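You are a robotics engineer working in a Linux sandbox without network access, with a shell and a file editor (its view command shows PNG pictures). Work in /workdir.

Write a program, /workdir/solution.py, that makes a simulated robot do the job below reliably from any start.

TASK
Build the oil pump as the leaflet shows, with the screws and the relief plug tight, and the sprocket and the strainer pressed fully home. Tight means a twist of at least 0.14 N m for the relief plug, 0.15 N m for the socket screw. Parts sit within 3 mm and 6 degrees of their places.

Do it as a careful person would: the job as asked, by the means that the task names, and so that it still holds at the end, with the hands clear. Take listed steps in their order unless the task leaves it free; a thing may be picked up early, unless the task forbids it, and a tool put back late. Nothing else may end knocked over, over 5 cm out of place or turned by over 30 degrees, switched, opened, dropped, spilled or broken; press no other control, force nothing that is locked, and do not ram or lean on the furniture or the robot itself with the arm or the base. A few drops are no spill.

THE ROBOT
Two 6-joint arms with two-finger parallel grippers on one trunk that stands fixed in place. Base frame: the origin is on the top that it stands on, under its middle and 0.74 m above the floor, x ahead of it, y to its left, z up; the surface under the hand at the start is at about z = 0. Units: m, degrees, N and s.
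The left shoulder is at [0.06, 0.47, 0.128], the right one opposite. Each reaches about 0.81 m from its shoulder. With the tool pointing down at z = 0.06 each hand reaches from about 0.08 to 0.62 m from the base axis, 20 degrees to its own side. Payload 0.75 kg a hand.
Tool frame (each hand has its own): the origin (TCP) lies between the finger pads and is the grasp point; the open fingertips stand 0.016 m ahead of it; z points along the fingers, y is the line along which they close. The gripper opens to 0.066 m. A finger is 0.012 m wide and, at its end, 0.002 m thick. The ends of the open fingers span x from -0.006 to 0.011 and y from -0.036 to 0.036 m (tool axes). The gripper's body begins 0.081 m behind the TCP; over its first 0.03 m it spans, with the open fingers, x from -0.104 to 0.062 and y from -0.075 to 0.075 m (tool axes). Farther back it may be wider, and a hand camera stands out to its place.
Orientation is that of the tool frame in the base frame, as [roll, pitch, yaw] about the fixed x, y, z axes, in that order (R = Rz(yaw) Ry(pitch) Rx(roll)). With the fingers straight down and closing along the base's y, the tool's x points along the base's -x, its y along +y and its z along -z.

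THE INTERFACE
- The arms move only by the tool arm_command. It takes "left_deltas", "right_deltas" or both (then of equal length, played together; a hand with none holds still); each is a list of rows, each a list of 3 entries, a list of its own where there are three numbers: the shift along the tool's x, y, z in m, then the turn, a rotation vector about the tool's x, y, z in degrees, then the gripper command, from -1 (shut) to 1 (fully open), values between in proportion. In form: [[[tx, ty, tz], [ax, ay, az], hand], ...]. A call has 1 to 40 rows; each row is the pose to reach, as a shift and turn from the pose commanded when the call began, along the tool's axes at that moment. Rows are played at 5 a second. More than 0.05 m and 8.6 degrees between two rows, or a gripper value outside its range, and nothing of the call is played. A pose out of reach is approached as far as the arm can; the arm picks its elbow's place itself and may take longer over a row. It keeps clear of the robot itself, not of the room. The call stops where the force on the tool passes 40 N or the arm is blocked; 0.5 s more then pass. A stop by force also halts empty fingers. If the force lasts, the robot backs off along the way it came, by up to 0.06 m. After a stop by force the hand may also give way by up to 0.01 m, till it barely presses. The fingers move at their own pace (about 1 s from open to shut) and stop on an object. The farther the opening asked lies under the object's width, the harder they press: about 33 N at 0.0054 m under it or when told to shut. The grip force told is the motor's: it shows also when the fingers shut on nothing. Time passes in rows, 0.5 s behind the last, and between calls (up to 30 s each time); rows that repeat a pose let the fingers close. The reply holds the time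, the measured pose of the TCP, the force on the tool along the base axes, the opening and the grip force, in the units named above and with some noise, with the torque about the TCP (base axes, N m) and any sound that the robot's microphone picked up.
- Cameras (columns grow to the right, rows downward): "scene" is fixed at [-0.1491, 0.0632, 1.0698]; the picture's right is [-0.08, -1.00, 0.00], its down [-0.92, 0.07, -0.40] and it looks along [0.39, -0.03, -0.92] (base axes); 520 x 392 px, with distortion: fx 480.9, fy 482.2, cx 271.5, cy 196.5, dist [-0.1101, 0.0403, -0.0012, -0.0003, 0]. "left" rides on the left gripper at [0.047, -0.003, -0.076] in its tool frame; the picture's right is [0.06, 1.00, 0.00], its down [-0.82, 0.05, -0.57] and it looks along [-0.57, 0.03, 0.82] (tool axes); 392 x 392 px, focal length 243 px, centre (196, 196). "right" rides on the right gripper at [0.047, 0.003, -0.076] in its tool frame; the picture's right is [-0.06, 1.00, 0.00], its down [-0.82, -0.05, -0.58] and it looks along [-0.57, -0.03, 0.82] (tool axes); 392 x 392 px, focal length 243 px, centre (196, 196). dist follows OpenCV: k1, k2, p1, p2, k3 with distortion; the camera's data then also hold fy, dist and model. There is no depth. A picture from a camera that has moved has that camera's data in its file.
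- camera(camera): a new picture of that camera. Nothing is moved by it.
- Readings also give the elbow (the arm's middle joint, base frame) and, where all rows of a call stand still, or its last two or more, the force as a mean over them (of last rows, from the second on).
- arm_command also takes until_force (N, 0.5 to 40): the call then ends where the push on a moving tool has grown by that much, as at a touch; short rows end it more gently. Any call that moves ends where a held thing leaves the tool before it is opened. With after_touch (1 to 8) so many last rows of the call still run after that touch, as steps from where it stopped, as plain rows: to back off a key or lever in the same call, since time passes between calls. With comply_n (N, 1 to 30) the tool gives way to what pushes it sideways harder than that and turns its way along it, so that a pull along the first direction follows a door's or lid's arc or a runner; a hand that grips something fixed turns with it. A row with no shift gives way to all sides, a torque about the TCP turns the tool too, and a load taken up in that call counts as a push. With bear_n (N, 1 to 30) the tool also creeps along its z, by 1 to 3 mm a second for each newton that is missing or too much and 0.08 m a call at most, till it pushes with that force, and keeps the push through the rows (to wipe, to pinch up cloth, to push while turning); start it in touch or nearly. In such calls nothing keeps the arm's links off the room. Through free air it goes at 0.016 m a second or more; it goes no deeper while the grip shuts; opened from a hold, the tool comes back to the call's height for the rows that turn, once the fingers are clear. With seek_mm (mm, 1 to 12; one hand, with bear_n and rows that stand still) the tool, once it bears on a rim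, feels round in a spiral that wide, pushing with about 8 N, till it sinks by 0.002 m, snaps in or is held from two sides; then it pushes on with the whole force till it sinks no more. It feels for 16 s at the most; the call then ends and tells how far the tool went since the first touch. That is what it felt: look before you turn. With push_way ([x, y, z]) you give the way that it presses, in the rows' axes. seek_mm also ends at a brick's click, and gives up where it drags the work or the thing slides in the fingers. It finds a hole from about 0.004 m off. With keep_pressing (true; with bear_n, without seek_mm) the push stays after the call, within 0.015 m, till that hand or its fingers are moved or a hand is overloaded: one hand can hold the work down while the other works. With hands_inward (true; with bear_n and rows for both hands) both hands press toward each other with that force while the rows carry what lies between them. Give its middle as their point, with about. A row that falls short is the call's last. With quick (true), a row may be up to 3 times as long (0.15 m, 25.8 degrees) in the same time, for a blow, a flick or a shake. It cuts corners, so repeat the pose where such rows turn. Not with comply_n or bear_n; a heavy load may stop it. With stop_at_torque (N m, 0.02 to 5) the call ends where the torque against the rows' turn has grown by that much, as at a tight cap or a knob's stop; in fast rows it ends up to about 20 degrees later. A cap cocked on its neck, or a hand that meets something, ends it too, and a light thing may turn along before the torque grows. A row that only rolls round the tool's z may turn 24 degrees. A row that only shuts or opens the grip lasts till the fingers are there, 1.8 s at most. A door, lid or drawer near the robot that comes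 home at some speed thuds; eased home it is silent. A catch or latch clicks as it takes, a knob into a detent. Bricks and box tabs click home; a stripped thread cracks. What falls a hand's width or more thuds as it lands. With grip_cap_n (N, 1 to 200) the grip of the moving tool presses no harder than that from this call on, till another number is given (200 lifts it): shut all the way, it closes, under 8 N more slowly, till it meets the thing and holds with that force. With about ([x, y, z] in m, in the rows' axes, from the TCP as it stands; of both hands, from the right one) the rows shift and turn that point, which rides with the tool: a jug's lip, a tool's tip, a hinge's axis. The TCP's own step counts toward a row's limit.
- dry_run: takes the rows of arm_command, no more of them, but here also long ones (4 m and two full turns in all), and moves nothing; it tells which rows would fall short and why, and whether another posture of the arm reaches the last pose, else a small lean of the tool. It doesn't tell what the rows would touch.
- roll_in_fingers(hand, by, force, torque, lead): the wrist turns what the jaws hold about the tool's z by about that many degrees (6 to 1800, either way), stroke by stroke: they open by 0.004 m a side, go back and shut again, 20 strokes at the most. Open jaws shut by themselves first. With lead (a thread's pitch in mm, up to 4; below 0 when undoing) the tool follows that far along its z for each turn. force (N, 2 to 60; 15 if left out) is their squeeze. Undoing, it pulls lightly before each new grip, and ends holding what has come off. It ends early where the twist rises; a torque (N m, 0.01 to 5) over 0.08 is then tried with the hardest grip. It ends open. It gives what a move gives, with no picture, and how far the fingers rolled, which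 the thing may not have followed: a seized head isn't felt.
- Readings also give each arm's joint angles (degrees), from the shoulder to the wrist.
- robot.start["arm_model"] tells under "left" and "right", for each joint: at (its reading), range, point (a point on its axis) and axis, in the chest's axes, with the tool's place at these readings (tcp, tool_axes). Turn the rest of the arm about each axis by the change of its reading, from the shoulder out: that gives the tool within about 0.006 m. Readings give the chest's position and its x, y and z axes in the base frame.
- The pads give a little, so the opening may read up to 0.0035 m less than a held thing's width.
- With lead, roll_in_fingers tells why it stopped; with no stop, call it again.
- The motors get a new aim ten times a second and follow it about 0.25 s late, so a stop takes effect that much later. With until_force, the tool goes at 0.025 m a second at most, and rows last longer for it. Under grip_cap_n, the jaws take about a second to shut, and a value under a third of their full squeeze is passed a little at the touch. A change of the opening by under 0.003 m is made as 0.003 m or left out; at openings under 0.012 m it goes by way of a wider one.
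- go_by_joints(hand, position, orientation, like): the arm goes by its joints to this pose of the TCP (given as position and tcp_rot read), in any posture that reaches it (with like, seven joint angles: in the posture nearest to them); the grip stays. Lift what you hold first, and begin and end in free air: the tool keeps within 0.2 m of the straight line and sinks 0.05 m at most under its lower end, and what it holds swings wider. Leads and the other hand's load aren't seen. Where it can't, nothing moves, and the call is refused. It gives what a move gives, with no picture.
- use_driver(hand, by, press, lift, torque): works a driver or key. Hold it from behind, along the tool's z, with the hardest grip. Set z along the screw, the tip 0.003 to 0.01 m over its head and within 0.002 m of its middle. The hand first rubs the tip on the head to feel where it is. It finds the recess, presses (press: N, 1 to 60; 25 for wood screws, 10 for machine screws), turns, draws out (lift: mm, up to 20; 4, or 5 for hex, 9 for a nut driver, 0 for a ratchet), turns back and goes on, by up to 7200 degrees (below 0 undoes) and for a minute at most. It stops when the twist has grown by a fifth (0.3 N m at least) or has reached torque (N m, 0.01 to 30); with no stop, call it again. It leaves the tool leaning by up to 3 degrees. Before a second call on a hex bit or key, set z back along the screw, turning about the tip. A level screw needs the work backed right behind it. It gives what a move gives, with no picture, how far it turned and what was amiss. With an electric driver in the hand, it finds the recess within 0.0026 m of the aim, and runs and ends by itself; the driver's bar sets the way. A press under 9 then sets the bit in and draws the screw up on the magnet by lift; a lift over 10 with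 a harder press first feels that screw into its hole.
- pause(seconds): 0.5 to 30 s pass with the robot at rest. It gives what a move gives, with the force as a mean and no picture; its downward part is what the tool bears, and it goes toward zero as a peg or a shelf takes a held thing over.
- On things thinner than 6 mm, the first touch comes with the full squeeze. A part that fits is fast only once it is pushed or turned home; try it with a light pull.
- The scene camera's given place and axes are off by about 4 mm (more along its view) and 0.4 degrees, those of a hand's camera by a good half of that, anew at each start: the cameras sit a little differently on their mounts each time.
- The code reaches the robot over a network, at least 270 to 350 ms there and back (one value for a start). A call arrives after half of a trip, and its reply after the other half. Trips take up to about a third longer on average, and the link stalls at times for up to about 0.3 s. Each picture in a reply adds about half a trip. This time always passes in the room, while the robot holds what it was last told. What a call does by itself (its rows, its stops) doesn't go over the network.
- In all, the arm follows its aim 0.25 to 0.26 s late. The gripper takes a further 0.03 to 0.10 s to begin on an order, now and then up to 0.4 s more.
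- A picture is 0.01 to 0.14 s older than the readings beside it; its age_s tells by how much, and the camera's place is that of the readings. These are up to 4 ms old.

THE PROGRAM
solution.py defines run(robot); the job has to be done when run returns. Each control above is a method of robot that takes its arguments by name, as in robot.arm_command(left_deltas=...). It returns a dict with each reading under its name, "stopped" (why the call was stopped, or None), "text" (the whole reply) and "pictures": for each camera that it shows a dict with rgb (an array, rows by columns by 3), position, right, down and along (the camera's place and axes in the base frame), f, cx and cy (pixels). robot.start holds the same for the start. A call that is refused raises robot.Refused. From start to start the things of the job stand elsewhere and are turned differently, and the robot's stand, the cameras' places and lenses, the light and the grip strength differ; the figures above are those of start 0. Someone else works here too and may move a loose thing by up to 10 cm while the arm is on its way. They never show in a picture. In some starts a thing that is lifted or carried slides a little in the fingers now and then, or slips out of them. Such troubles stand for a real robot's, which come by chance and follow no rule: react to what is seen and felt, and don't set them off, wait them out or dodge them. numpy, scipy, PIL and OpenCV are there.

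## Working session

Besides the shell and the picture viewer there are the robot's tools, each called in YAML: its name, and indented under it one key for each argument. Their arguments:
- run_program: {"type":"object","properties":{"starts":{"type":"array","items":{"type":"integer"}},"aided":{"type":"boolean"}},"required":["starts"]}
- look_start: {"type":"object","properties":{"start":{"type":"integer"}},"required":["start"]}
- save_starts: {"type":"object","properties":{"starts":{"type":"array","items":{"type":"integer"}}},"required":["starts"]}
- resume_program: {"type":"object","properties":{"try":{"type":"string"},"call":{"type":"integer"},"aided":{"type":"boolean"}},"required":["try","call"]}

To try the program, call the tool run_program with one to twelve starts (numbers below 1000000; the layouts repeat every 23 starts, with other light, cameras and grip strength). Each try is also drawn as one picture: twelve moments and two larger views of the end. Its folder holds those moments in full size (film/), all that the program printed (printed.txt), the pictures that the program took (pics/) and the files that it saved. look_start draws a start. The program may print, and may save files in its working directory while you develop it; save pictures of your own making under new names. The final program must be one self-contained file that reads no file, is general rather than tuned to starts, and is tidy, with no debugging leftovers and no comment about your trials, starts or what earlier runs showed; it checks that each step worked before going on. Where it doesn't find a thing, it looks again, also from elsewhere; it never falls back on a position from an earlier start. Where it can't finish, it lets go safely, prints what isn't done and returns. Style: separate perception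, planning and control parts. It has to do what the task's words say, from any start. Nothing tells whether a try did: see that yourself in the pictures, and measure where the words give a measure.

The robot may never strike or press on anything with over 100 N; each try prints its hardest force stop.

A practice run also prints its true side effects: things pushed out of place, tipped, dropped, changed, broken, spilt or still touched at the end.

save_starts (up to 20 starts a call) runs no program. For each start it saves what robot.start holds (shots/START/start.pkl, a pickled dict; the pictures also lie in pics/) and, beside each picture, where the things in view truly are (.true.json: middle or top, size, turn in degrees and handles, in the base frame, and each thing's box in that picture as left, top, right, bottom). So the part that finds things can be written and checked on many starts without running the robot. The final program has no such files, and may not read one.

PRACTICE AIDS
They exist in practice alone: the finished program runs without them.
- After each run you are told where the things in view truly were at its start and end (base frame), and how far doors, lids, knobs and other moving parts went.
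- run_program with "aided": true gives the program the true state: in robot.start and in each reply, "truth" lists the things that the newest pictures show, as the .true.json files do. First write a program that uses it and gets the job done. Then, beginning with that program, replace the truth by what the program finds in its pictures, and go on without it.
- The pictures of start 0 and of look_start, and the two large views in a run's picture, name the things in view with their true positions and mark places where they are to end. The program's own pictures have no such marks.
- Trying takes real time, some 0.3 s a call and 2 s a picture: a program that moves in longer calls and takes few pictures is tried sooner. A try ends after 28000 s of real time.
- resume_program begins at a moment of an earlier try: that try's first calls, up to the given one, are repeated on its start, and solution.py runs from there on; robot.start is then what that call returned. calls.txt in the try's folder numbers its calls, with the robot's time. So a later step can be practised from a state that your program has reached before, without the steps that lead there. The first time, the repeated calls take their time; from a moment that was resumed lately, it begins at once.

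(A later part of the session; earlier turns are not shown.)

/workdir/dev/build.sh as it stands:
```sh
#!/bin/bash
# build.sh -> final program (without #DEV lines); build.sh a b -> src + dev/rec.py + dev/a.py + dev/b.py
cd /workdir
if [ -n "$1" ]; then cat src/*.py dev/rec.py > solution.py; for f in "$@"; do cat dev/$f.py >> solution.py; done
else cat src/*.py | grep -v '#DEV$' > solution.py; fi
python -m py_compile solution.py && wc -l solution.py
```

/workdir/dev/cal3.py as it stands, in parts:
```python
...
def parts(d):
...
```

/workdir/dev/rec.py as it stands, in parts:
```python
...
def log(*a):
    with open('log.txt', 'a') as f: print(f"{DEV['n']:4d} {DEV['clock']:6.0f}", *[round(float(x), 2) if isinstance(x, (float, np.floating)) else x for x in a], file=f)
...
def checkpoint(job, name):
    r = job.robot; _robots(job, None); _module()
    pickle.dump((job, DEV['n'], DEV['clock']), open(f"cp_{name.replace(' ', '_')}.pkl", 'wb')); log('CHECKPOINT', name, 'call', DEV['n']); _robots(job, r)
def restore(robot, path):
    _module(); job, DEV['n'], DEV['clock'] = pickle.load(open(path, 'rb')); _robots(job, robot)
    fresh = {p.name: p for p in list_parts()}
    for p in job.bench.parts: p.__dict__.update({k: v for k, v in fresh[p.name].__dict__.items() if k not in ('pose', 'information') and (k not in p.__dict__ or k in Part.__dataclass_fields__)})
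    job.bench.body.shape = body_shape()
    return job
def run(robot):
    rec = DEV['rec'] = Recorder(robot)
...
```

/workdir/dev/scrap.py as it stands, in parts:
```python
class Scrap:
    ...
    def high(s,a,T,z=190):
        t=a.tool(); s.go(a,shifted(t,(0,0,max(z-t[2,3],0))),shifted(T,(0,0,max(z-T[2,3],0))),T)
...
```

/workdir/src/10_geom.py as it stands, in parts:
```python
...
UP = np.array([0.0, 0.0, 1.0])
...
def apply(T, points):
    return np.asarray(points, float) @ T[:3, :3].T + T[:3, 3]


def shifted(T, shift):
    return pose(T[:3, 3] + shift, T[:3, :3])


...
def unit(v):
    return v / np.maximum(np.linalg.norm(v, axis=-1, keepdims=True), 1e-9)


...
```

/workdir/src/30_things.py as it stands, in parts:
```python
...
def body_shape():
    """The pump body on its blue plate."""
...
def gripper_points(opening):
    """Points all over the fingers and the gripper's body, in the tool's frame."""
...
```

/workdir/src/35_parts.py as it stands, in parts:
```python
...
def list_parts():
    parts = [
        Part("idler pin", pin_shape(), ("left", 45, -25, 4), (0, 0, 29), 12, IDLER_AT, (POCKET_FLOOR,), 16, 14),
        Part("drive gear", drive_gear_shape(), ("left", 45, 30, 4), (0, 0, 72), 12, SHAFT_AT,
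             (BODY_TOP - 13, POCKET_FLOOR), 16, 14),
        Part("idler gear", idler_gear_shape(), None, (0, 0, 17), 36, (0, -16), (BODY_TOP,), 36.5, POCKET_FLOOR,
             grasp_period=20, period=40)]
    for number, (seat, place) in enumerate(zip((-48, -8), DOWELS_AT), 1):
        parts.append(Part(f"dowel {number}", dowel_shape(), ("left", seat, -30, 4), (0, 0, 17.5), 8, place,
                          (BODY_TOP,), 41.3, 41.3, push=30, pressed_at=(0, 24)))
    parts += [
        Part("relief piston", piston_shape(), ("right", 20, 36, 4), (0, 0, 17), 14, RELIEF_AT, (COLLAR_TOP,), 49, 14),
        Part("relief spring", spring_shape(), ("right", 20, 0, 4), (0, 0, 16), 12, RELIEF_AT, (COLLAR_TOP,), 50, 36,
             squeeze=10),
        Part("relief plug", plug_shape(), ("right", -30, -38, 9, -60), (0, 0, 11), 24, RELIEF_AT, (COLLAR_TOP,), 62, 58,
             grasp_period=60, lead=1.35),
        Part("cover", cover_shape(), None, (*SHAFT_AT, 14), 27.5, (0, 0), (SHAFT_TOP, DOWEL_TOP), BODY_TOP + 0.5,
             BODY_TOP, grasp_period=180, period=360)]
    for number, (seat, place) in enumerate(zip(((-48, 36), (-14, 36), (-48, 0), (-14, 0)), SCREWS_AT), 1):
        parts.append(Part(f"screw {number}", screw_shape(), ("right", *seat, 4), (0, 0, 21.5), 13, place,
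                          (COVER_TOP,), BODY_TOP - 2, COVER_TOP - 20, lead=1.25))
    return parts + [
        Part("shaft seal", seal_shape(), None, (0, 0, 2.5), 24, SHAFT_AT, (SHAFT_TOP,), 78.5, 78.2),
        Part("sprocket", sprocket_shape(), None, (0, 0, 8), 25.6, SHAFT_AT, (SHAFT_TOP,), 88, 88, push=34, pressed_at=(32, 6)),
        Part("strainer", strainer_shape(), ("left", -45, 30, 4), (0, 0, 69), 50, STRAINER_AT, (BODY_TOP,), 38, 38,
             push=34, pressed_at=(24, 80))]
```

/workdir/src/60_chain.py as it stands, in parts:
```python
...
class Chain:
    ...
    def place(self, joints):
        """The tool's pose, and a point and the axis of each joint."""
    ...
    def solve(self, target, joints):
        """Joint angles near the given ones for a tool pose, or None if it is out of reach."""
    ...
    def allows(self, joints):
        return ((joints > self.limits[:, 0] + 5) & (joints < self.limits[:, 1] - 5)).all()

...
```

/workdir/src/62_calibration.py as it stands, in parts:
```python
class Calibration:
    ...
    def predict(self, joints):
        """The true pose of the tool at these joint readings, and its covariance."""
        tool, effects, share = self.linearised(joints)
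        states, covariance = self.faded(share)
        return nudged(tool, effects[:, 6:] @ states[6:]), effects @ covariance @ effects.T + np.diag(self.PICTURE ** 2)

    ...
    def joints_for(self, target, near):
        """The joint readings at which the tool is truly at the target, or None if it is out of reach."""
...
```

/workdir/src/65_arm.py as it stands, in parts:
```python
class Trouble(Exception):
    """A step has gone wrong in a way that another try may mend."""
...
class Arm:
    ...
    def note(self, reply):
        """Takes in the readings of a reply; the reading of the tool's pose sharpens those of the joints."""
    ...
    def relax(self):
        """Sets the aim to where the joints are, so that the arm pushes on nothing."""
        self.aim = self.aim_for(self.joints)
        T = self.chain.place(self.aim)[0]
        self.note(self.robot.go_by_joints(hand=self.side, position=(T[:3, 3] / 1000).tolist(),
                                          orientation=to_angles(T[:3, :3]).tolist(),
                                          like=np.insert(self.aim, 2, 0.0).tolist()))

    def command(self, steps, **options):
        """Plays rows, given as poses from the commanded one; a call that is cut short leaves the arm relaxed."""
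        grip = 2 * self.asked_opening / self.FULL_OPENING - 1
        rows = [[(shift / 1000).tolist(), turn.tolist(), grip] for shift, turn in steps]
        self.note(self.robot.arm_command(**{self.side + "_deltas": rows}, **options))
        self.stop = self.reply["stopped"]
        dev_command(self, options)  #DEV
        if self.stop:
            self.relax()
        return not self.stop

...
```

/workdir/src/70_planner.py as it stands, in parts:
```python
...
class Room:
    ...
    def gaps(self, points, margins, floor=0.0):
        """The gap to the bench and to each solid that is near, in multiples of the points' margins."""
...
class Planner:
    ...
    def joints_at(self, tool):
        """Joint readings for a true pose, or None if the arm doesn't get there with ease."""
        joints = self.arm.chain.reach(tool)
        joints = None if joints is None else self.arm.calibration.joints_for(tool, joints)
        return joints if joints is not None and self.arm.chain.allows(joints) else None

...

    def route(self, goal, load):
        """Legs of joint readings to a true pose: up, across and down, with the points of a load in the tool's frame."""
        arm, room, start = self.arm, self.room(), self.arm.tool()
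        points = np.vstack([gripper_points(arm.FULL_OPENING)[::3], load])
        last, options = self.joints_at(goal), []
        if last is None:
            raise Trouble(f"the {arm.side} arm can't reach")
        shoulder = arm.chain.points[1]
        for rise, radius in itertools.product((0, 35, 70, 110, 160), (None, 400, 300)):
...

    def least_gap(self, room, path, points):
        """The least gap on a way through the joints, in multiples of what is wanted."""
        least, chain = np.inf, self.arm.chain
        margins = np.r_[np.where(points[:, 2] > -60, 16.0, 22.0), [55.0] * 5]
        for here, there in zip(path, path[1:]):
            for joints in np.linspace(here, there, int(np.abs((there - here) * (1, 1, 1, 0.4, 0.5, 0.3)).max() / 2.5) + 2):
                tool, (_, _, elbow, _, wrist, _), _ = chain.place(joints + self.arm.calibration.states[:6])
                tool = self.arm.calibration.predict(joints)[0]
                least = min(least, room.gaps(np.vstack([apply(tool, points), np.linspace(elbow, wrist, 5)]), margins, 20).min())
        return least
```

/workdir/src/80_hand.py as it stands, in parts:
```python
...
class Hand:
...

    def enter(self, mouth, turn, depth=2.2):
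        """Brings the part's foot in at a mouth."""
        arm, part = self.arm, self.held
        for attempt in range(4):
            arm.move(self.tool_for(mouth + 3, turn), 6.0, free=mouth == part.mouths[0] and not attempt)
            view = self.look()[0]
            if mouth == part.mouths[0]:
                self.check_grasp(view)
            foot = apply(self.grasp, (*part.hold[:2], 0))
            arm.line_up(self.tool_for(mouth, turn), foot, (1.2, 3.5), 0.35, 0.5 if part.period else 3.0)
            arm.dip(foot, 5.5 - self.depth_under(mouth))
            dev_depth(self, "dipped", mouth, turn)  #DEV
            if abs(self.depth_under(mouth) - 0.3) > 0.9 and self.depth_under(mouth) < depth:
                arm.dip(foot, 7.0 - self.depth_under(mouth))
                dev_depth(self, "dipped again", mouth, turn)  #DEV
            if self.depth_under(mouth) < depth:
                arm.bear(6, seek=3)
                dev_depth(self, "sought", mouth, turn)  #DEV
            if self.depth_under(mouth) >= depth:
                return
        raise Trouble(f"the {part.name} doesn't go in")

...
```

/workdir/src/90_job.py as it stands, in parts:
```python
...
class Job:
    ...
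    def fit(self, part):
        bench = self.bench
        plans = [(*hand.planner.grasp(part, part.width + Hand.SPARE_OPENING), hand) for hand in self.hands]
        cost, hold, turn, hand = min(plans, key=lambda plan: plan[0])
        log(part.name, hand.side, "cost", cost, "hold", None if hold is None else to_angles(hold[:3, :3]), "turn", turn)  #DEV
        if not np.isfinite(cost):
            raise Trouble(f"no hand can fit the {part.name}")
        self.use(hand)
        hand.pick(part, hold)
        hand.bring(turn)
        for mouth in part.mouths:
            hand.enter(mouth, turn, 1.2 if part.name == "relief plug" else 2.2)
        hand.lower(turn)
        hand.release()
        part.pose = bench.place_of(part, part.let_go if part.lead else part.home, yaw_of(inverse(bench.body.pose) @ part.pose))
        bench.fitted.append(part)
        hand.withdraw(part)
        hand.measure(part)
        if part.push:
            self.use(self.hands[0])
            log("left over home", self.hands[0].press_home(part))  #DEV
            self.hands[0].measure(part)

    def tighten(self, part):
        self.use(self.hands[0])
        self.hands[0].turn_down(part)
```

```bash
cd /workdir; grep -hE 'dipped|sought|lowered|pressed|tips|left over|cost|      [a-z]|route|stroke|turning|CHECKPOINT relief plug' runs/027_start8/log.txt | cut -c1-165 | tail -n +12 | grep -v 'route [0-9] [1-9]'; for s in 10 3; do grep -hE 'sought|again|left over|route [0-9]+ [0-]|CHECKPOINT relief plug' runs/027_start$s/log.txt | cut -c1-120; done
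```

```text
  49    100       idler pin 0.53 33 [-0.32 -0.19  1.21  0.08 -0.02 -0.01] z 15.21 true-believed [ 0.32  0.22 -0.71] yaw -105.0 (-15.2) tilt 0 z [0.014, 0.051]
  49    100 drive gear left cost 0.0 hold [180.  -0. 135.] turn 330.0
  72    146   dipped 38.5 [-0.3   0.08 -4.45  0.66  0.28 -0.98] F [-0.6  0.2 -1.9] open 11.3
  81    161   dipped 27.0 [-0.81  0.84 -5.1   0.89  0.25 -0.39] F [-1.4  5.1 -3.7] open 11.3
  82    163   lowered 16 [-0.3  -0.5  -0.64  0.    0.12 -0.03] F [ 1.5 -5.2 -0.8] open 11.3
  86    168       drive gear 0.91 180 [-0.04 -0.07  1.8  -0.27 -0.02 -9.58] z 15.8 true-believed [ 0.04 -0.15 -1.79] yaw -120.0 (-39.5) tilt 0 z [0.014, 0.106]
  86    168 idler gear left cost 0.0 hold [180.  -0. 150.] turn 299.54
  88    175       idler gear 1.0 155 [-0.58 -0.37 -0.03  0.   -0.   -0.29] z -0.03 true-believed [0.58 0.37 0.03] yaw -94.0 (-94.3) tilt 0 z [0.0, 0.024]
  90    178       idler gear 0.99 154 [-0.05 -0.36 -0.02  0.01 -0.    0.09] z -0.06 true-believed [0.63 0.73 0.06] yaw -94.0 (-94.2) tilt 0 z [0.0, 0.024]
 102    205   dipped 51.5 [-0.17  0.75 -3.83  0.83  0.12 -0.04] F [-0.3  1.1 -1.8] open 36.8
 103    207   lowered 36.5 [-0.06  0.71 -0.65  0.05  0.1  -0.14] F [-0.8  2.7 -3.2] open 36.8
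 107    212       idler gear 0.96 129 [-0.04 -0.03  1.61  0.02 -0.02  0.97] z 28.61 true-believed [ 0.04 -0.96 -0.61] yaw -60.0 (-59.6) tilt 0 z [0.028, 0.052]
 107    212 dowel 1 left cost 1.37 hold [180.  -0.  90.] turn 90.0
 123    245   dipped 51.5 [ 0.21 -0.56 -0.56  0.39  0.11  0.17] F [-1.8  6.   1.7] open 6.7
 125    263   sought 51.5 [-0.64 -0.72 -6.62 -0.07  0.38  0.16] F [-2.6  3.8 -5.3] open 6.7
 126    265   lowered 41.3 [-0.51 -0.8   3.42 -0.38 -0.06  0.16] F [-1.3  0.7  4.7] open 6.7
 127    267   pressed 4 41.3 [-0.49 -0.8   3.42 -0.36 -0.11  0.07] F [-1.9  5.3  8.7] open 6.7
 128    269   pressed 8 41.3 [-0.46 -0.79  3.42 -0.37  0.03  0.05] F [-0.7  3.4 14.1] open 6.7
 129    271   pressed 13 41.3 [-0.62 -0.22  0.59 -0.05  0.13  0.05] F [-0.9  2.7 17. ] open 6.7
 130    272   pressed 18 41.3 [-0.62 -0.27  0.1  -0.13  0.12  0.06] F [ 0.  -1.8 17.7] open 6.7
 134    279       dowel 1 0.68 19 [-0.02 -0.17  0.04  0.01 -0.01 -0.01] z 41.34 true-believed [ 0.03  0.17 -0.34] yaw -8.0 (90.1) tilt 1 z [0.041, 0.065]
 144    297   tips 6 [ 0.93  0.99  0.16 -0.05  0.01  0.1 ] F [-0.7  2.1  9.1]
 145    298   tips 14 [ 1.22  1.    0.04  0.05 -0.09  0.11] F [-1.5  4.2 13.6]
 146    300   tips 22 [ 1.33  0.99  0.05 -0.04 -0.01  0.11] F [ 0.5 -0.6 24.9]
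 147    302   tips 28 [1.34 1.2  0.04 0.05 0.   0.18] F [-0.9  4.9 27.7]
 148    304   tips 30 [1.34 1.2  0.04 0.05 0.   0.18] F [-1.6  4.1 31. ]
 150    308 left over home 0.04
 151    308       dowel 1 0.57 17 [-0.    0.06  0.56 -0.06  0.   -0.  ] z 41.91 true-believed [ 0.03  0.1  -0.91] yaw -8.0 (90.1) tilt 0 z [0.041, 0.065]
 151    308 dowel 2 left cost 0.0 hold [180.  -0. 120.] turn 0.0
 172    350   dipped 51.5 [-0.15  0.05 -1.67 -0.02  1.14  0.41] F [-0.7  2.   2. ] open 6.7
 173    352   dipped again 51.5 [-0.15 -0.38 -3.07  0.08  1.31  0.4 ] F [ 0.9 -1.7  3.5] open 6.7
 174    354   lowered 41.3 [ 0.31 -1.26  6.91 -0.73 -0.27 -0.05] F [-2.4  3.2  5.1] open 6.7
 175    356   pressed 4 41.3 [ 0.53 -1.38  6.12 -0.76 -0.3  -0.05] F [-0.9  2.9  9.8] open 6.7
 176    358   pressed 8 41.3 [ 0.75 -1.54  3.41 -0.51 -0.17 -0.04] F [-2.4  4.3 11.1] open 6.7
 177    360   pressed 13 41.3 [ 0.91 -1.5   1.9  -0.44 -0.12 -0.02] F [-1.5  3.3 16.1] open 6.7
 178    362   pressed 18 41.3 [ 0.37 -0.34 -1.73  0.01  0.11 -0.02] F [-1.9  1.6 16. ] open 6.7
 182    367       dowel 2 0.6 21 [-0.04 -0.25  3.63  0.04  0.08  0.01] z 44.93 true-believed [ 0.02  0.26 -1.93] yaw -91.0 (-0.0) tilt 2 z [0.043, 0.067]
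 188    380   tips 6 [ 0.77 -0.57  2.88 -0.36 -0.16 -0.02] F [ 0.6 -2.1 13.7]
 189    382   tips 14 [ 0.98  0.14  1.64 -0.03 -0.05  0.06] F [-2.7  5.1 16.5]
 190    383   tips 22 [ 0.98  0.33  0.65 -0.09  0.03  0.09] F [ 0.8  1.7 22.8]
 191    385   tips 28 [ 0.99  0.33  0.65 -0.12  0.12  0.08] F [-0.1  2.8 26.8]
 192    387   tips 30 [ 0.98  0.34  0.65 -0.14  0.1   0.11] F [ 0.6 -0.1 32.8]
 194    391 left over home 0.65
 195    391       dowel 2 0.61 20 [ 0.26  0.2  -1.75 -0.06  0.06  0.03] z 43.18 true-believed [-0.25  0.05 -2.18] yaw -91.0 (0.0) tilt 2 z [0.041, 0.065]
 195    391 relief piston right cost 1.72 hold [180.  -0. 135.] turn 120.0
 218    443   dipped 63.5 [-0.74 -0.29 -4.26 -0.82  0.58  0.53] F [-1.4 -4.3 -4.3] open 12.4
 219    445   lowered 49 [-0.32 -0.06  1.35 -0.13 -0.1   0.22] F [-0.7 -1.   0.1] open 12.4
 223    450       relief piston 0.0 0 [0. 0. 0. 0. 0. 0.] z 14.0 true-believed [0. 0. 0.] yaw 30.0 (120.2) tilt 0 z [0.014, 0.036]
 223    450 relief spring right cost 3.04 hold [180.  14. 180.] turn 75.0
 238    486   dipped 63.5 [-0.98 -0.46 -6.31 -1.28  0.7   0.22] F [ 0.   1.  -1.2] open 11.5
 239    488   lowered 50 [ 0.03  1.13  0.61  0.21 -0.    0.19] F [1.2 4.6 0.8] open 11.5
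 243    494       relief spring 0.0 0 [0. 0. 0. 0. 0. 0.] z 36.0 true-believed [1.  0.  0.5] yaw -16.0 (75.2) tilt 0 z [0.036, 0.057]
 243    494 relief plug right cost 1.01 hold [180. -14.  30.] turn 225.0
 258    525   dipped 63.5 [ 0.04  0.65 -1.04 -0.49  0.12  0.2 ] F [1.8 3.1 3.3] open 23.0
 260    544   sought 63.5 [ 0.27  0.86 -1.65  0.39 -0.54 -0.96] F [-1.  -0.2 -3.6] open 23.0
 261    546   lowered 62 [-0.23  0.28  0.53  0.07  0.06  0.02] F [3.  6.4 0.3] open 23.0
 265    551       relief plug 0.46 22 [-0.07  0.23  1.02 -0.08 -0.02  0.41] z 63.02 true-believed [ 0.08 -0.25 -0.52] yaw -165.0 (-134.6) tilt 0 z [0.062, 0.082]
 265    551 CHECKPOINT relief plug call 265
 266    558     stroke ...................................................................
 266    558   turning relief plug 300.0
 266    558     route 0 0
    self.arm.follow(*self.planner.route(goal, load))
  File "solution.py", line 1284, in route
 160    300 left over home 0.19
 180    338   dipped again 51.5 [ 0.15  0.38 -3.25  0.47  0.34 -0.16] F [ 2.  -4.   0.5] open 6.5
 200    373 left over home 0.51
 275    536   sought 63.5 [-0.21 -1.26 -1.56 -3.26  0.19 -5.82] F [-2.4 -6.5 -5. ] open 23.1
 280    543 CHECKPOINT relief plug call 280
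 280    543     route 0 0
 131    280   sought 51.5 [ 0.54 -0.92 -6.4   0.61  0.25  0.32] F [ 1.2 -2.8  0.7] open 6.8
 153    319 left over home 0.46
 201    409 left over home 0.42
 221    457   dipped again 63.5 [-0.39 -1.06 -6.02 -0.45  0.39  0.02] F [ 0.2  3.1 -1.9] open 12.6
 270    575   sought 63.5 [-0.17 -0.18 -2.13  1.28 -0.63 -2.01] F [-4.  -6.6 -6.6] open 22.8
 275    582 CHECKPOINT relief plug call 275
 275    582     route 0 0
```

```bash
cd /workdir && cat > dev/ed.py <<'E'
def sub(f,a,b,cnt=1):
    f=find(f); s=open(f).read(); assert a in s,(f,a); open(f,'w').write(s.replace(a,b,cnt))
def block(f,a,b,new):
    f=find(f); s=open(f).read(); i=s.index(a); j=s.index(b,i+1) if b else len(s); open(f,'w').write(s[:i]+new+s[j:])
def find(f):
    import glob
    return f if '/' in f else glob.glob(f'/workdir/src/*{f}*.py')[0]
E
python - <<'E'
exec(open('/workdir/dev/ed.py').read())
block('planner','    def route(self','    def least_gap','''    def column(self, tool, joints):
        """Heights and joint readings straight up from a true pose, as far as the arm reaches."""
        column = [(tool[2, 3], joints)]
        for height in np.arange(tool[2, 3] + 22, 300, 22):
            joints = self.arm.calibration.joints_for(shifted(tool, UP * (height - tool[2, 3])), joints)
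            if joints is None or joints[2] < 28 or not self.arm.chain.allows(joints):
                break
            column.append((height, joints))
        return column

    def drawn_in(self, joints, radius, level):
        """The joint readings with the tool no farther out from the shoulder than the radius, and at least so high."""
        chain = self.arm.chain
        tool = chain.place(joints)[0]
        outward = (tool[:3, 3] - chain.points[1]) * (1, 1, 0)
        shift = unit(outward) * min(0, radius - np.linalg.norm(outward)) + UP * max(0, level - tool[2, 3])
        near = chain.solve(shifted(tool, shift), joints)
        return joints if near is None or not chain.allows(near) else near

    def route(self, goal, load):
        """Legs of joint readings to a true pose: up, across and down, with the points of a load in the tool's frame."""
        arm, room, last, options = self.arm, self.room(), self.joints_at(goal), []
        if last is None:
            raise Trouble(f"the {arm.side} arm can't reach")
        points = np.vstack([gripper_points(arm.FULL_OPENING)[::3], load])
        columns = self.column(arm.tool(), arm.joints), self.column(goal, last)
        for level, radius in itertools.product((0, 110, 150, 190, 230, 280), (None, 400, 300)):
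            rising, sinking = ([q for k, (z, q) in enumerate(column) if k == 0 or z < level + 11] for column in columns)
            across = [self.drawn_in(q[-1], radius, level) for q in (rising, sinking) if radius] + sinking[-1:]
            options.append((self.least_gap(room, rising[-1:] + across, points), [rising[1:], across, sinking[-2::-1]]))
            if options[-1][0] >= 1:
                break
        gap, legs = max(options, key=lambda option: option[0])
        log("    route", len(options), round(gap, 2))  #DEV
        if gap < 0.3:
            raise Trouble(f"the {arm.side} arm finds no free way")
        return [leg for leg in legs if leg]

''')
sub('planner','''                tool, (_, _, elbow, _, wrist, _), _ = chain.place(joints + self.arm.calibration.states[:6])
                tool = self.arm.calibration.predict(joints)[0]
                least = min(least, room.gaps(np.vstack([apply(tool, points), np.linspace(elbow, wrist, 5)]), margins, 20).min())
''','''                tool, pivots = self.arm.calibration.predict(joints)[0], chain.place(joints)[1]
                forearm = np.linspace(pivots[2], pivots[4], 5)
                least = min(least, room.gaps(np.vstack([apply(tool, points), forearm]), margins, 20).min())
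''')
sub('parts','("left", 45, 30, 4)','("left", 45, 30, 4, -90)')
sub('hand','''    def enter(self, mouth, turn, depth=2.2):
        """Brings the part's foot in at a mouth."""
        arm, part = self.arm, self.held
''','''    def enter(self, mouth, turn):
        """Brings the part's foot in at a mouth."""
        arm, part = self.arm, self.held
        depth = min(2.2, mouth - part.let_go - 2.5)
''')
sub('job','hand.enter(mouth, turn, 1.2 if part.name == "relief plug" else 2.2)','hand.enter(mouth, turn)')
E
cat > dev/e2.py <<'E'
def experiment(robot):
    job = restore(robot, '/workdir/runs/027_start8/cp_relief_plug.pkl'); b = job.bench
    for h in job.hands: h.arm.note(robot.start)
    job.active = job.hands[0]
    job.tighten(b.part('relief plug')); checkpoint(job, 'plug tight')
    for part in b.parts[8:13]:
        job.fit(part); checkpoint(job, part.name)
E
grep -n "CHECKPOINT" runs/027_start8/log.txt | tail -1; tail -4 runs/027_start8/calls.txt | cut -c1-150; dev/build.sh e2
```

```text
200: 265    551 CHECKPOINT relief plug call 265
263 548.1 s arm_command
264 551.1 s arm_command
265 551.5 s camera
266 558.1 s arm_command
1664 solution.py
```

resume_program:
  try: "runs/027_start8"
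  call: 266
  aided: true

```text
start 8: the program ran to its end; ended at 747 s after 86 calls; force stops 1, the hardest at 68 N; side effects: none; picture: runs/028_start8/film.png
truly, at the start (base frame, m): idler pin middle [0.25, 0.245, 0.023], turned -90.0 degrees; drive gear middle [0.25, 0.3, 0.05], turned -90.0 degrees; idler gear middle [0.013, 0.303, 0.012], turned -94.0 degrees; relief piston middle [0.225, -0.154, 0.015], turned -90.0 degrees; relief spring middle [0.225, -0.19, 0.015], turned -90.0 degrees; pump cover middle [0.257, 0.43, 0.014], turned -87.0 degrees; shaft seal middle [0.017, -0.243, 0.005], turned -68.0 degrees; relief plug middle [0.175, -0.228, 0.019], turned -90.0 degrees; chain sprocket middle [0.069, -0.326, 0.009], turned -73.0 degrees; oil strainer middle [0.16, 0.3, 0.044], turned -90.0 degrees; hex key middle [0.257, -0.228, 0.07], turned -90.0 degrees; leaflet middle [0.416, 0.068, 0.133], turned -83.0 degrees
truly, at the end (base frame, m): drive gear middle [0.205, 0.061, 0.06], turned -119.0 degrees; pump cover middle [0.205, 0.045, 0.066], turned -90.0 degrees; shaft seal middle [0.017, -0.243, 0.005], turned -68.0 degrees; dowel middle [0.174, 0.061, 0.053], turned -8.0 degrees; relief plug middle [0.205, -0.033, 0.068], turned 138.0 degrees; chain sprocket middle [0.069, -0.326, 0.009], turned -73.0 degrees; oil strainer middle [0.16, 0.3, 0.044], turned -90.0 degrees; socket screw middle [0.157, -0.19, 0.018], turned -90.0 degrees; socket screw middle [0.157, -0.154, 0.018], turned -90.0 degrees; socket screw middle [0.191, -0.19, 0.018], turned -90.0 degrees; socket screw middle [0.191, -0.154, 0.018], turned -90.0 degrees; leaflet middle [0.416, 0.068, 0.133], turned -83.0 degrees
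    ~~~~~~~~~~~^^^^^^^^^^^^^^^^^^^^^^^^^^^^^^^^^^^^^^^^^^^^^^^^^^^^^^^^^^^^^^^^^^^
  File "solution.py", line 1061, in line_up
    self.follow([before + change], free=False, extra=extra)
    ~~~~~~~~~~~^^^^^^^^^^^^^^^^^^^^^^^^^^^^^^^^^^^^^^^^^^^^
  File "solution.py", line 1002, in follow
    self.play(aims[1:] + [self.aim_for(here)])
    ~~~~~~~~~^^^^^^^^^^^^^^^^^^^^^^^^^^^^^^^^^
  File "solution.py", line 976, in play
    raise Trouble(f"the {self.side} arm was stopped: {self.stop}")
<run_path>.Trouble: the right arm was stopped: stopped in row 21 (right hand): the force on the tool passed its limit at 68 N (the readings are from after the stop); the commanded pose is now the measured one
```

```bash
cd /workdir && cut -c1-190 runs/028_start8/log.txt | grep -v '^  \|^ *\^\|route [0-9] [1-9]' ; cut -c1-190 runs/028_start8/log.txt | grep -E '^ +[0-9]+ +[0-9]+ ' | grep -v 'route [0-9] [1-9]'
```

```text
 265    551     stroke ...................................................................
 265    551   turning relief plug 300.0
 267    563   look#0 (0.81, 838) [ 0.29  0.12  0.11 -0.08  0.06  0.03] 
 269    566   look#1 (0.8, 754) [-0.09 -0.11  0.2  -0.04 -0.01  0.01] 
 270    569     line_up 0 [-0.85 -0.22  0.    0.09 -0.05  0.05]
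 272    574   stroke 299.67 open 23.0 twist 0.03 joints [   0.13    0.06    0.07   -0.01    0.05 -299.67] z 60.88
 274    576   look#2 (0.81, 303) [ 0.69  0.22 -0.61  0.28  0.15 -0.08] 
 274    576       relief plug 0.26 12 [-0.19 -0.2  -0.51  0.07 -0.04 -8.19] z 60.36 true-believed [0.2  0.21 1.14] yaw -104.0 (-8.2) tilt 0 z [0.061, 0.081]
 276    582     line_up 1 [-0.12 -0.37  0.   -0.19 -0.2  -0.07]
 278    588   stroke 299.63 open 23.0 twist 0.01 joints [   0.09    0.12    0.03   -0.     -0.06 -299.63] z 59.75
 280    590   look#3 (0.79, 300) [ 0.05 -0.26  0.02  0.04  0.09 -0.01] 
 280    590       relief plug 0.3 14 [-0.14 -0.15 -0.88  0.05 -0.04 -7.05] z 58.87 true-believed [0.15 0.16 1.63] yaw -44.0 (-7.1) tilt 0 z [0.06, 0.08]
 283    598     line_up 2 [-0.58 -0.15  0.   -0.26  0.17 -0.17]
 285    603   stroke 299.78 open 23.0 twist 0.05 joints [  -0.01    0.02    0.13    0.25   -0.17 -299.78] z 58.63
 287    605   look#4 (0.78, 307) [-0.01 -0.13 -0.03  0.03  0.03  0.03] 
 287    605       relief plug 0.26 12 [-0.2  -0.2  -0.49  0.07 -0.05 -5.57] z 58.14 true-believed [0.21 0.21 1.36] yaw 17.0 (-5.6) tilt 0 z [0.059, 0.079]
 292    616     line_up 4 [-0.43  1.1   0.    0.17  0.08  0.04]
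 294    621     ! left {'stop_at_torque': 0.1} stopped in row 13 (left hand): the torque grew by the amount asked; the commanded pose is now the measured one stopped in row 13 (left hand): t
 295    622   stroke 231.38 open 23.0 twist 0.0 joints [  -0.18    0.02    0.07   -0.14    0.14 -231.38] z 57.76
 296    624      step 1.15 twist 0.28 open 23.0
 297    625      step 3.09 twist 0.27 open 23.0
 298    627      step 2.94 twist 0.29 open 23.0
 299    628      step 2.19 twist 0.44 open 23.0
 302    632   look#5 (0.75, 381) [ 0.05  0.19  0.21  0.24 -0.1  -0.02] 
 302    632       relief plug 0.38 18 [ -0.1    0.23   0.69  -0.05   0.01 -10.82] z 58.45 true-believed [ 0.1  -0.24  0.05] yaw 138.0 (-10.8) tilt 0 z [0.058, 0.078]
 303    635 CHECKPOINT plug tight call 303
 303    635 cover left cost 0.03 hold [180.  -0.  90.] turn 0.0
 303    635     route 10 1.62
 305    643   look#6 (0.86, 565) [ 0.95  1.15 -0.42 -0.3   0.17 -0.13] 
 305    643       cover 0.8 242 [-0.27  1.19  0.17 -0.13  0.01  0.43] z 0.17 true-believed [ 0.27 -1.22  0.48] yaw -87.0 (3.4) tilt 0 z [0.0, 0.027]
 307    646   look#7 (0.81, 425) [-0.34  0.03  0.17 -0.   -0.06 -0.02] 
 307    646       cover 0.75 214 [ 0.04  0.03  0.07 -0.12  0.01 -0.12] z 0.24 true-believed [ 0.23 -1.27  0.41] yaw -87.0 (3.3) tilt 0 z [0.0, 0.027]
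 307    646     line_up 0 [ 1.83 -0.4   0.   -0.12  0.26 -0.13]
 309    650     line_up 1 [ 0.3  -0.34  0.    0.05  0.09  0.26]
 310    652   gripped cover 27.6 moved [-0.02 -0.23 -0.01  0.   -0.04  0.47]
 315    664   look#8 (0.96, 287) [ 0.16  0.14 -0.01 -0.06  0.04  0.02] true-believed [ 0.23 -0.52  0.02] yaw -90.0 (0.1) tilt 1 z [0.128, 0.156]
 315    664   grasp#9 0.66 151 [-0.03 -0.01  0.07 -0.27 -0.41  0.14]
 317    667   look#10 (0.97, 279) [ 0.1   0.13  0.05 -0.    0.    0.01] true-believed [-0.38 -0.51 -0.21] yaw -90.0 (0.0) tilt 1 z [0.106, 0.135]
 317    667   grasp#11 0.7 159 [ 0.   -0.   -0.03  0.   -0.03 -0.01]
 325    681     line_up 8 [-1.1  -0.4   0.    0.17 -0.59 -0.12]
 326    683   dipped 106.0 [ 0.48  0.83 -6.92  1.01  1.09  0.13] F [-0.8  1.3 -3.6] open 27.6
 328    686   look#12 (0.68, 295) [-0.34  0.25 -0.08 -0.01 -0.08  0.03] true-believed [ 0.13 -1.03 -0.19] yaw -90.0 (0.1) tilt 1 z [0.063, 0.093]
 333    695     line_up 5 [-0.28 -0.31  0.    0.09 -0.24 -0.06]
 334    697   dipped 65.3 [ 0.14  0.82 -6.36  0.87  0.54 -0.1 ] F [-1.8  3.6 -5.9] open 27.6
 335    700   lowered 52.0 [ 0.25  0.5   0.78  0.27  0.09 -0.15] F [ 0.2 -1.4  2.7] open 27.6
 339    705   look#13 (0.75, 645) [-0.05 -0.63  0.27  0.03 -0.11 -0.03] 
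 339    705       cover 0.7 176 [ 0.25  0.15  0.27 -0.71  0.03  0.47] z 51.77 true-believed [-0.26 -0.32  0.88] yaw -90.0 (0.3) tilt 0 z [0.052, 0.079]
 339    705 CHECKPOINT cover call 339
 339    705 screw 1 right cost 1.3 hold [180. -14. -90.] turn 135.0
 341    717     ! right {} None right hand out of reach, approached as far as the arm can: row 22 (row 22: the arm can't take that pose from this posture; short by 0.009 m and 3.0 degrees)
 342    717   look#14 (0.72, 60) [ 0.99 -0.9   0.41 -0.11 -0.04 -0.17] 
 343    722     ! right {} None right hand out of reach, approached as far as the arm can: row 12 (row 12: joint 1, 5 at its end (1 is at the shoulder); short by 0.005 m and 1.0 degrees)
 344    731     ! right {} None right hand out of reach, approached as far as the arm can: row 40 (row 40: joint 6 at its end (1 is at the shoulder); short by 0.006 m and 2.0 degrees)
 346    732   look#15 None [0. 0. 0. 0. 0. 0.] 
 347    737     ! right {} None right hand out of reach, approached as far as the arm can: row 14 (row 14: joint 5 at its end (1 is at the shoulder); short by 0.037 m and 5.0 degrees)
 349    740     ! right {} None right hand out of reach, approached as far as the arm can: row 3 (row 3: joint 5 at its end (1 is at the shoulder); short by 0.008 m and 2.0 degrees)
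 350    746     ! right {} stopped in row 21 (right hand): the force on the tool passed its limit at 68 N (the readings are from after the stop); the commanded pose is now the measured one s
 351    747 Traceback (most recent call last):
<run_path>.Trouble: the right arm was stopped: stopped in row 21 (right hand): the force on the tool passed its limit at 68 N (the readings are from after the stop); the commanded pose is no

 265    551     stroke ...................................................................
 265    551   turning relief plug 300.0
 267    563   look#0 (0.81, 838) [ 0.29  0.12  0.11 -0.08  0.06  0.03] 
 269    566   look#1 (0.8, 754) [-0.09 -0.11  0.2  -0.04 -0.01  0.01] 
 270    569     line_up 0 [-0.85 -0.22  0.    0.09 -0.05  0.05]
 272    574   stroke 299.67 open 23.0 twist 0.03 joints [   0.13    0.06    0.07   -0.01    0.05 -299.67] z 60.88
 274    576   look#2 (0.81, 303) [ 0.69  0.22 -0.61  0.28  0.15 -0.08] 
 274    576       relief plug 0.26 12 [-0.19 -0.2  -0.51  0.07 -0.04 -8.19] z 60.36 true-believed [0.2  0.21 1.14] yaw -104.0 (-8.2) tilt 0 z [0.061, 0.081]
 276    582     line_up 1 [-0.12 -0.37  0.   -0.19 -0.2  -0.07]
 278    588   stroke 299.63 open 23.0 twist 0.01 joints [   0.09    0.12    0.03   -0.     -0.06 -299.63] z 59.75
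 280    590   look#3 (0.79, 300) [ 0.05 -0.26  0.02  0.04  0.09 -0.01] 
 280    590       relief plug 0.3 14 [-0.14 -0.15 -0.88  0.05 -0.04 -7.05] z 58.87 true-believed [0.15 0.16 1.63] yaw -44.0 (-7.1) tilt 0 z [0.06, 0.08]
 283    598     line_up 2 [-0.58 -0.15  0.   -0.26  0.17 -0.17]
 285    603   stroke 299.78 open 23.0 twist 0.05 joints [  -0.01    0.02    0.13    0.25   -0.17 -299.78] z 58.63
 287    605   look#4 (0.78, 307) [-0.01 -0.13 -0.03  0.03  0.03  0.03] 
 287    605       relief plug 0.26 12 [-0.2  -0.2  -0.49  0.07 -0.05 -5.57] z 58.14 true-believed [0.21 0.21 1.36] yaw 17.0 (-5.6) tilt 0 z [0.059, 0.079]
 292    616     line_up 4 [-0.43  1.1   0.    0.17  0.08  0.04]
 294    621     ! left {'stop_at_torque': 0.1} stopped in row 13 (left hand): the torque grew by the amount asked; the commanded pose is now the measured one stopped in row 13 (left hand): t
 295    622   stroke 231.38 open 23.0 twist 0.0 joints [  -0.18    0.02    0.07   -0.14    0.14 -231.38] z 57.76
 296    624      step 1.15 twist 0.28 open 23.0
 297    625      step 3.09 twist 0.27 open 23.0
 298    627      step 2.94 twist 0.29 open 23.0
 299    628      step 2.19 twist 0.44 open 23.0
 302    632   look#5 (0.75, 381) [ 0.05  0.19  0.21  0.24 -0.1  -0.02] 
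 302    632       relief plug 0.38 18 [ -0.1    0.23   0.69  -0.05   0.01 -10.82] z 58.45 true-believed [ 0.1  -0.24  0.05] yaw 138.0 (-10.8) tilt 0 z [0.058, 0.078]
 303    635 CHECKPOINT plug tight call 303
 303    635 cover left cost 0.03 hold [180.  -0.  90.] turn 0.0
 303    635     route 10 1.62
 305    643   look#6 (0.86, 565) [ 0.95  1.15 -0.42 -0.3   0.17 -0.13] 
 305    643       cover 0.8 242 [-0.27  1.19  0.17 -0.13  0.01  0.43] z 0.17 true-believed [ 0.27 -1.22  0.48] yaw -87.0 (3.4) tilt 0 z [0.0, 0.027]
 307    646   look#7 (0.81, 425) [-0.34  0.03  0.17 -0.   -0.06 -0.02] 
 307    646       cover 0.75 214 [ 0.04  0.03  0.07 -0.12  0.01 -0.12] z 0.24 true-believed [ 0.23 -1.27  0.41] yaw -87.0 (3.3) tilt 0 z [0.0, 0.027]
 307    646     line_up 0 [ 1.83 -0.4   0.   -0.12  0.26 -0.13]
 309    650     line_up 1 [ 0.3  -0.34  0.    0.05  0.09  0.26]
 310    652   gripped cover 27.6 moved [-0.02 -0.23 -0.01  0.   -0.04  0.47]
 315    664   look#8 (0.96, 287) [ 0.16  0.14 -0.01 -0.06  0.04  0.02] true-believed [ 0.23 -0.52  0.02] yaw -90.0 (0.1) tilt 1 z [0.128, 0.156]
 315    664   grasp#9 0.66 151 [-0.03 -0.01  0.07 -0.27 -0.41  0.14]
 317    667   look#10 (0.97, 279) [ 0.1   0.13  0.05 -0.    0.    0.01] true-believed [-0.38 -0.51 -0.21] yaw -90.0 (0.0) tilt 1 z [0.106, 0.135]
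 317    667   grasp#11 0.7 159 [ 0.   -0.   -0.03  0.   -0.03 -0.01]
 325    681     line_up 8 [-1.1  -0.4   0.    0.17 -0.59 -0.12]
 326    683   dipped 106.0 [ 0.48  0.83 -6.92  1.01  1.09  0.13] F [-0.8  1.3 -3.6] open 27.6
 328    686   look#12 (0.68, 295) [-0.34  0.25 -0.08 -0.01 -0.08  0.03] true-believed [ 0.13 -1.03 -0.19] yaw -90.0 (0.1) tilt 1 z [0.063, 0.093]
 333    695     line_up 5 [-0.28 -0.31  0.    0.09 -0.24 -0.06]
 334    697   dipped 65.3 [ 0.14  0.82 -6.36  0.87  0.54 -0.1 ] F [-1.8  3.6 -5.9] open 27.6
 335    700   lowered 52.0 [ 0.25  0.5   0.78  0.27  0.09 -0.15] F [ 0.2 -1.4  2.7] open 27.6
 339    705   look#13 (0.75, 645) [-0.05 -0.63  0.27  0.03 -0.11 -0.03] 
 339    705       cover 0.7 176 [ 0.25  0.15  0.27 -0.71  0.03  0.47] z 51.77 true-believed [-0.26 -0.32  0.88] yaw -90.0 (0.3) tilt 0 z [0.052, 0.079]
 339    705 CHECKPOINT cover call 339
 339    705 screw 1 right cost 1.3 hold [180. -14. -90.] turn 135.0
 341    717     ! right {} None right hand out of reach, approached as far as the arm can: row 22 (row 22: the arm can't take that pose from this posture; short by 0.009 m and 3.0 degrees)
 342    717   look#14 (0.72, 60) [ 0.99 -0.9   0.41 -0.11 -0.04 -0.17] 
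 343    722     ! right {} None right hand out of reach, approached as far as the arm can: row 12 (row 12: joint 1, 5 at its end (1 is at the shoulder); short by 0.005 m and 1.0 degrees)
 344    731     ! right {} None right hand out of reach, approached as far as the arm can: row 40 (row 40: joint 6 at its end (1 is at the shoulder); short by 0.006 m and 2.0 degrees)
 346    732   look#15 None [0. 0. 0. 0. 0. 0.] 
 347    737     ! right {} None right hand out of reach, approached as far as the arm can: row 14 (row 14: joint 5 at its end (1 is at the shoulder); short by 0.037 m and 5.0 degrees)
 349    740     ! right {} None right hand out of reach, approached as far as the arm can: row 3 (row 3: joint 5 at its end (1 is at the shoulder); short by 0.008 m and 2.0 degrees)
 350    746     ! right {} stopped in row 21 (right hand): the force on the tool passed its limit at 68 N (the readings are from after the stop); the commanded pose is now the measured one s
 351    747 Traceback (most recent call last):
```

```bash
cd /workdir && python - <<'E'
exec(open('/workdir/dev/ed.py').read())
sub('arm','''        self.stop = self.reply["stopped"]
''','''        self.stop = self.reply["stopped"]
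        if not self.stop and "bear_n" not in options and np.abs(self.aim - self.joints).max() > 8:
            self.stop = "it is far from its aim"
''')
sub('dev/rec.py','''    job.bench.body.shape = body_shape()
''','''    job.bench.body.shape = body_shape()
    for h in job.hands: h.arm.note(robot.pause(seconds=0.5)); h.arm.relax()
''')
E
cat > dev/e2.py <<'E'
def experiment(robot):
    job = restore(robot, '/workdir/runs/028_start8/cp_cover.pkl'); b = job.bench
    for part in b.parts[9:13]:
        job.fit(part); checkpoint(job, part.name)
    for part in b.parts[9:13]:
        job.tighten(part); checkpoint(job, part.name + ' tight')
E
cat > dev/lg.sh <<'E'
#!/bin/bash
# lg.sh RUN [regex] : compact log
f=$(ls -d /workdir/runs/$1*/log.txt | head -1)
grep -vE 'route [0-9]+ [1-9]' $f | grep -E "${2:-.}" | sed -E 's/  +/ /g; s/\[ /[/g; s/true-believed/t-b/' | cut -c1-${3:-150}
E
chmod +x dev/lg.sh; dev/build.sh e2
```

```text
1666 solution.py
```

resume_program:
  try: "runs/028_start8"
  call: 339
  aided: true

```text
start 8: the program ran to its end; ended at 1540 s after 455 calls; force stops 0; side effects: none; picture: runs/029_start8/film.png
truly, at the start (base frame, m): idler pin middle [0.25, 0.245, 0.023], turned -90.0 degrees; drive gear middle [0.25, 0.3, 0.05], turned -90.0 degrees; idler gear middle [0.013, 0.303, 0.012], turned -94.0 degrees; relief piston middle [0.225, -0.154, 0.015], turned -90.0 degrees; relief spring middle [0.225, -0.19, 0.015], turned -90.0 degrees; pump cover middle [0.257, 0.43, 0.014], turned -87.0 degrees; shaft seal middle [0.017, -0.243, 0.005], turned -68.0 degrees; relief plug middle [0.175, -0.228, 0.019], turned -90.0 degrees; chain sprocket middle [0.069, -0.326, 0.009], turned -73.0 degrees; oil strainer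 middle [0.16, 0.3, 0.044], turned -90.0 degrees; hex key middle [0.257, -0.228, 0.07], turned -90.0 degrees; leaflet middle [0.416, 0.068, 0.133], turned -83.0 degrees
truly, at the end (base frame, m): drive gear middle [0.205, 0.061, 0.06], turned -119.0 degrees; pump cover middle [0.205, 0.045, 0.066], turned -90.0 degrees; shaft seal middle [0.017, -0.243, 0.005], turned -68.0 degrees; relief plug middle [0.205, -0.033, 0.068], turned 138.0 degrees; chain sprocket middle [0.069, -0.326, 0.009], turned -73.0 degrees; oil strainer middle [0.16, 0.3, 0.044], turned -90.0 degrees; socket screw middle [0.176, 0.09, 0.059], turned 123.0 degrees; socket screw middle [0.234, 0.0, 0.056], turned -81.0 degrees; socket screw middle [0.176, 0.0, 0.056], turned -137.0 degrees; leaflet middle [0.416, 0.068, 0.133], turned -83.0 degrees; hex key middle [0.257, -0.228, 0.07], turned -90.0 degrees
```

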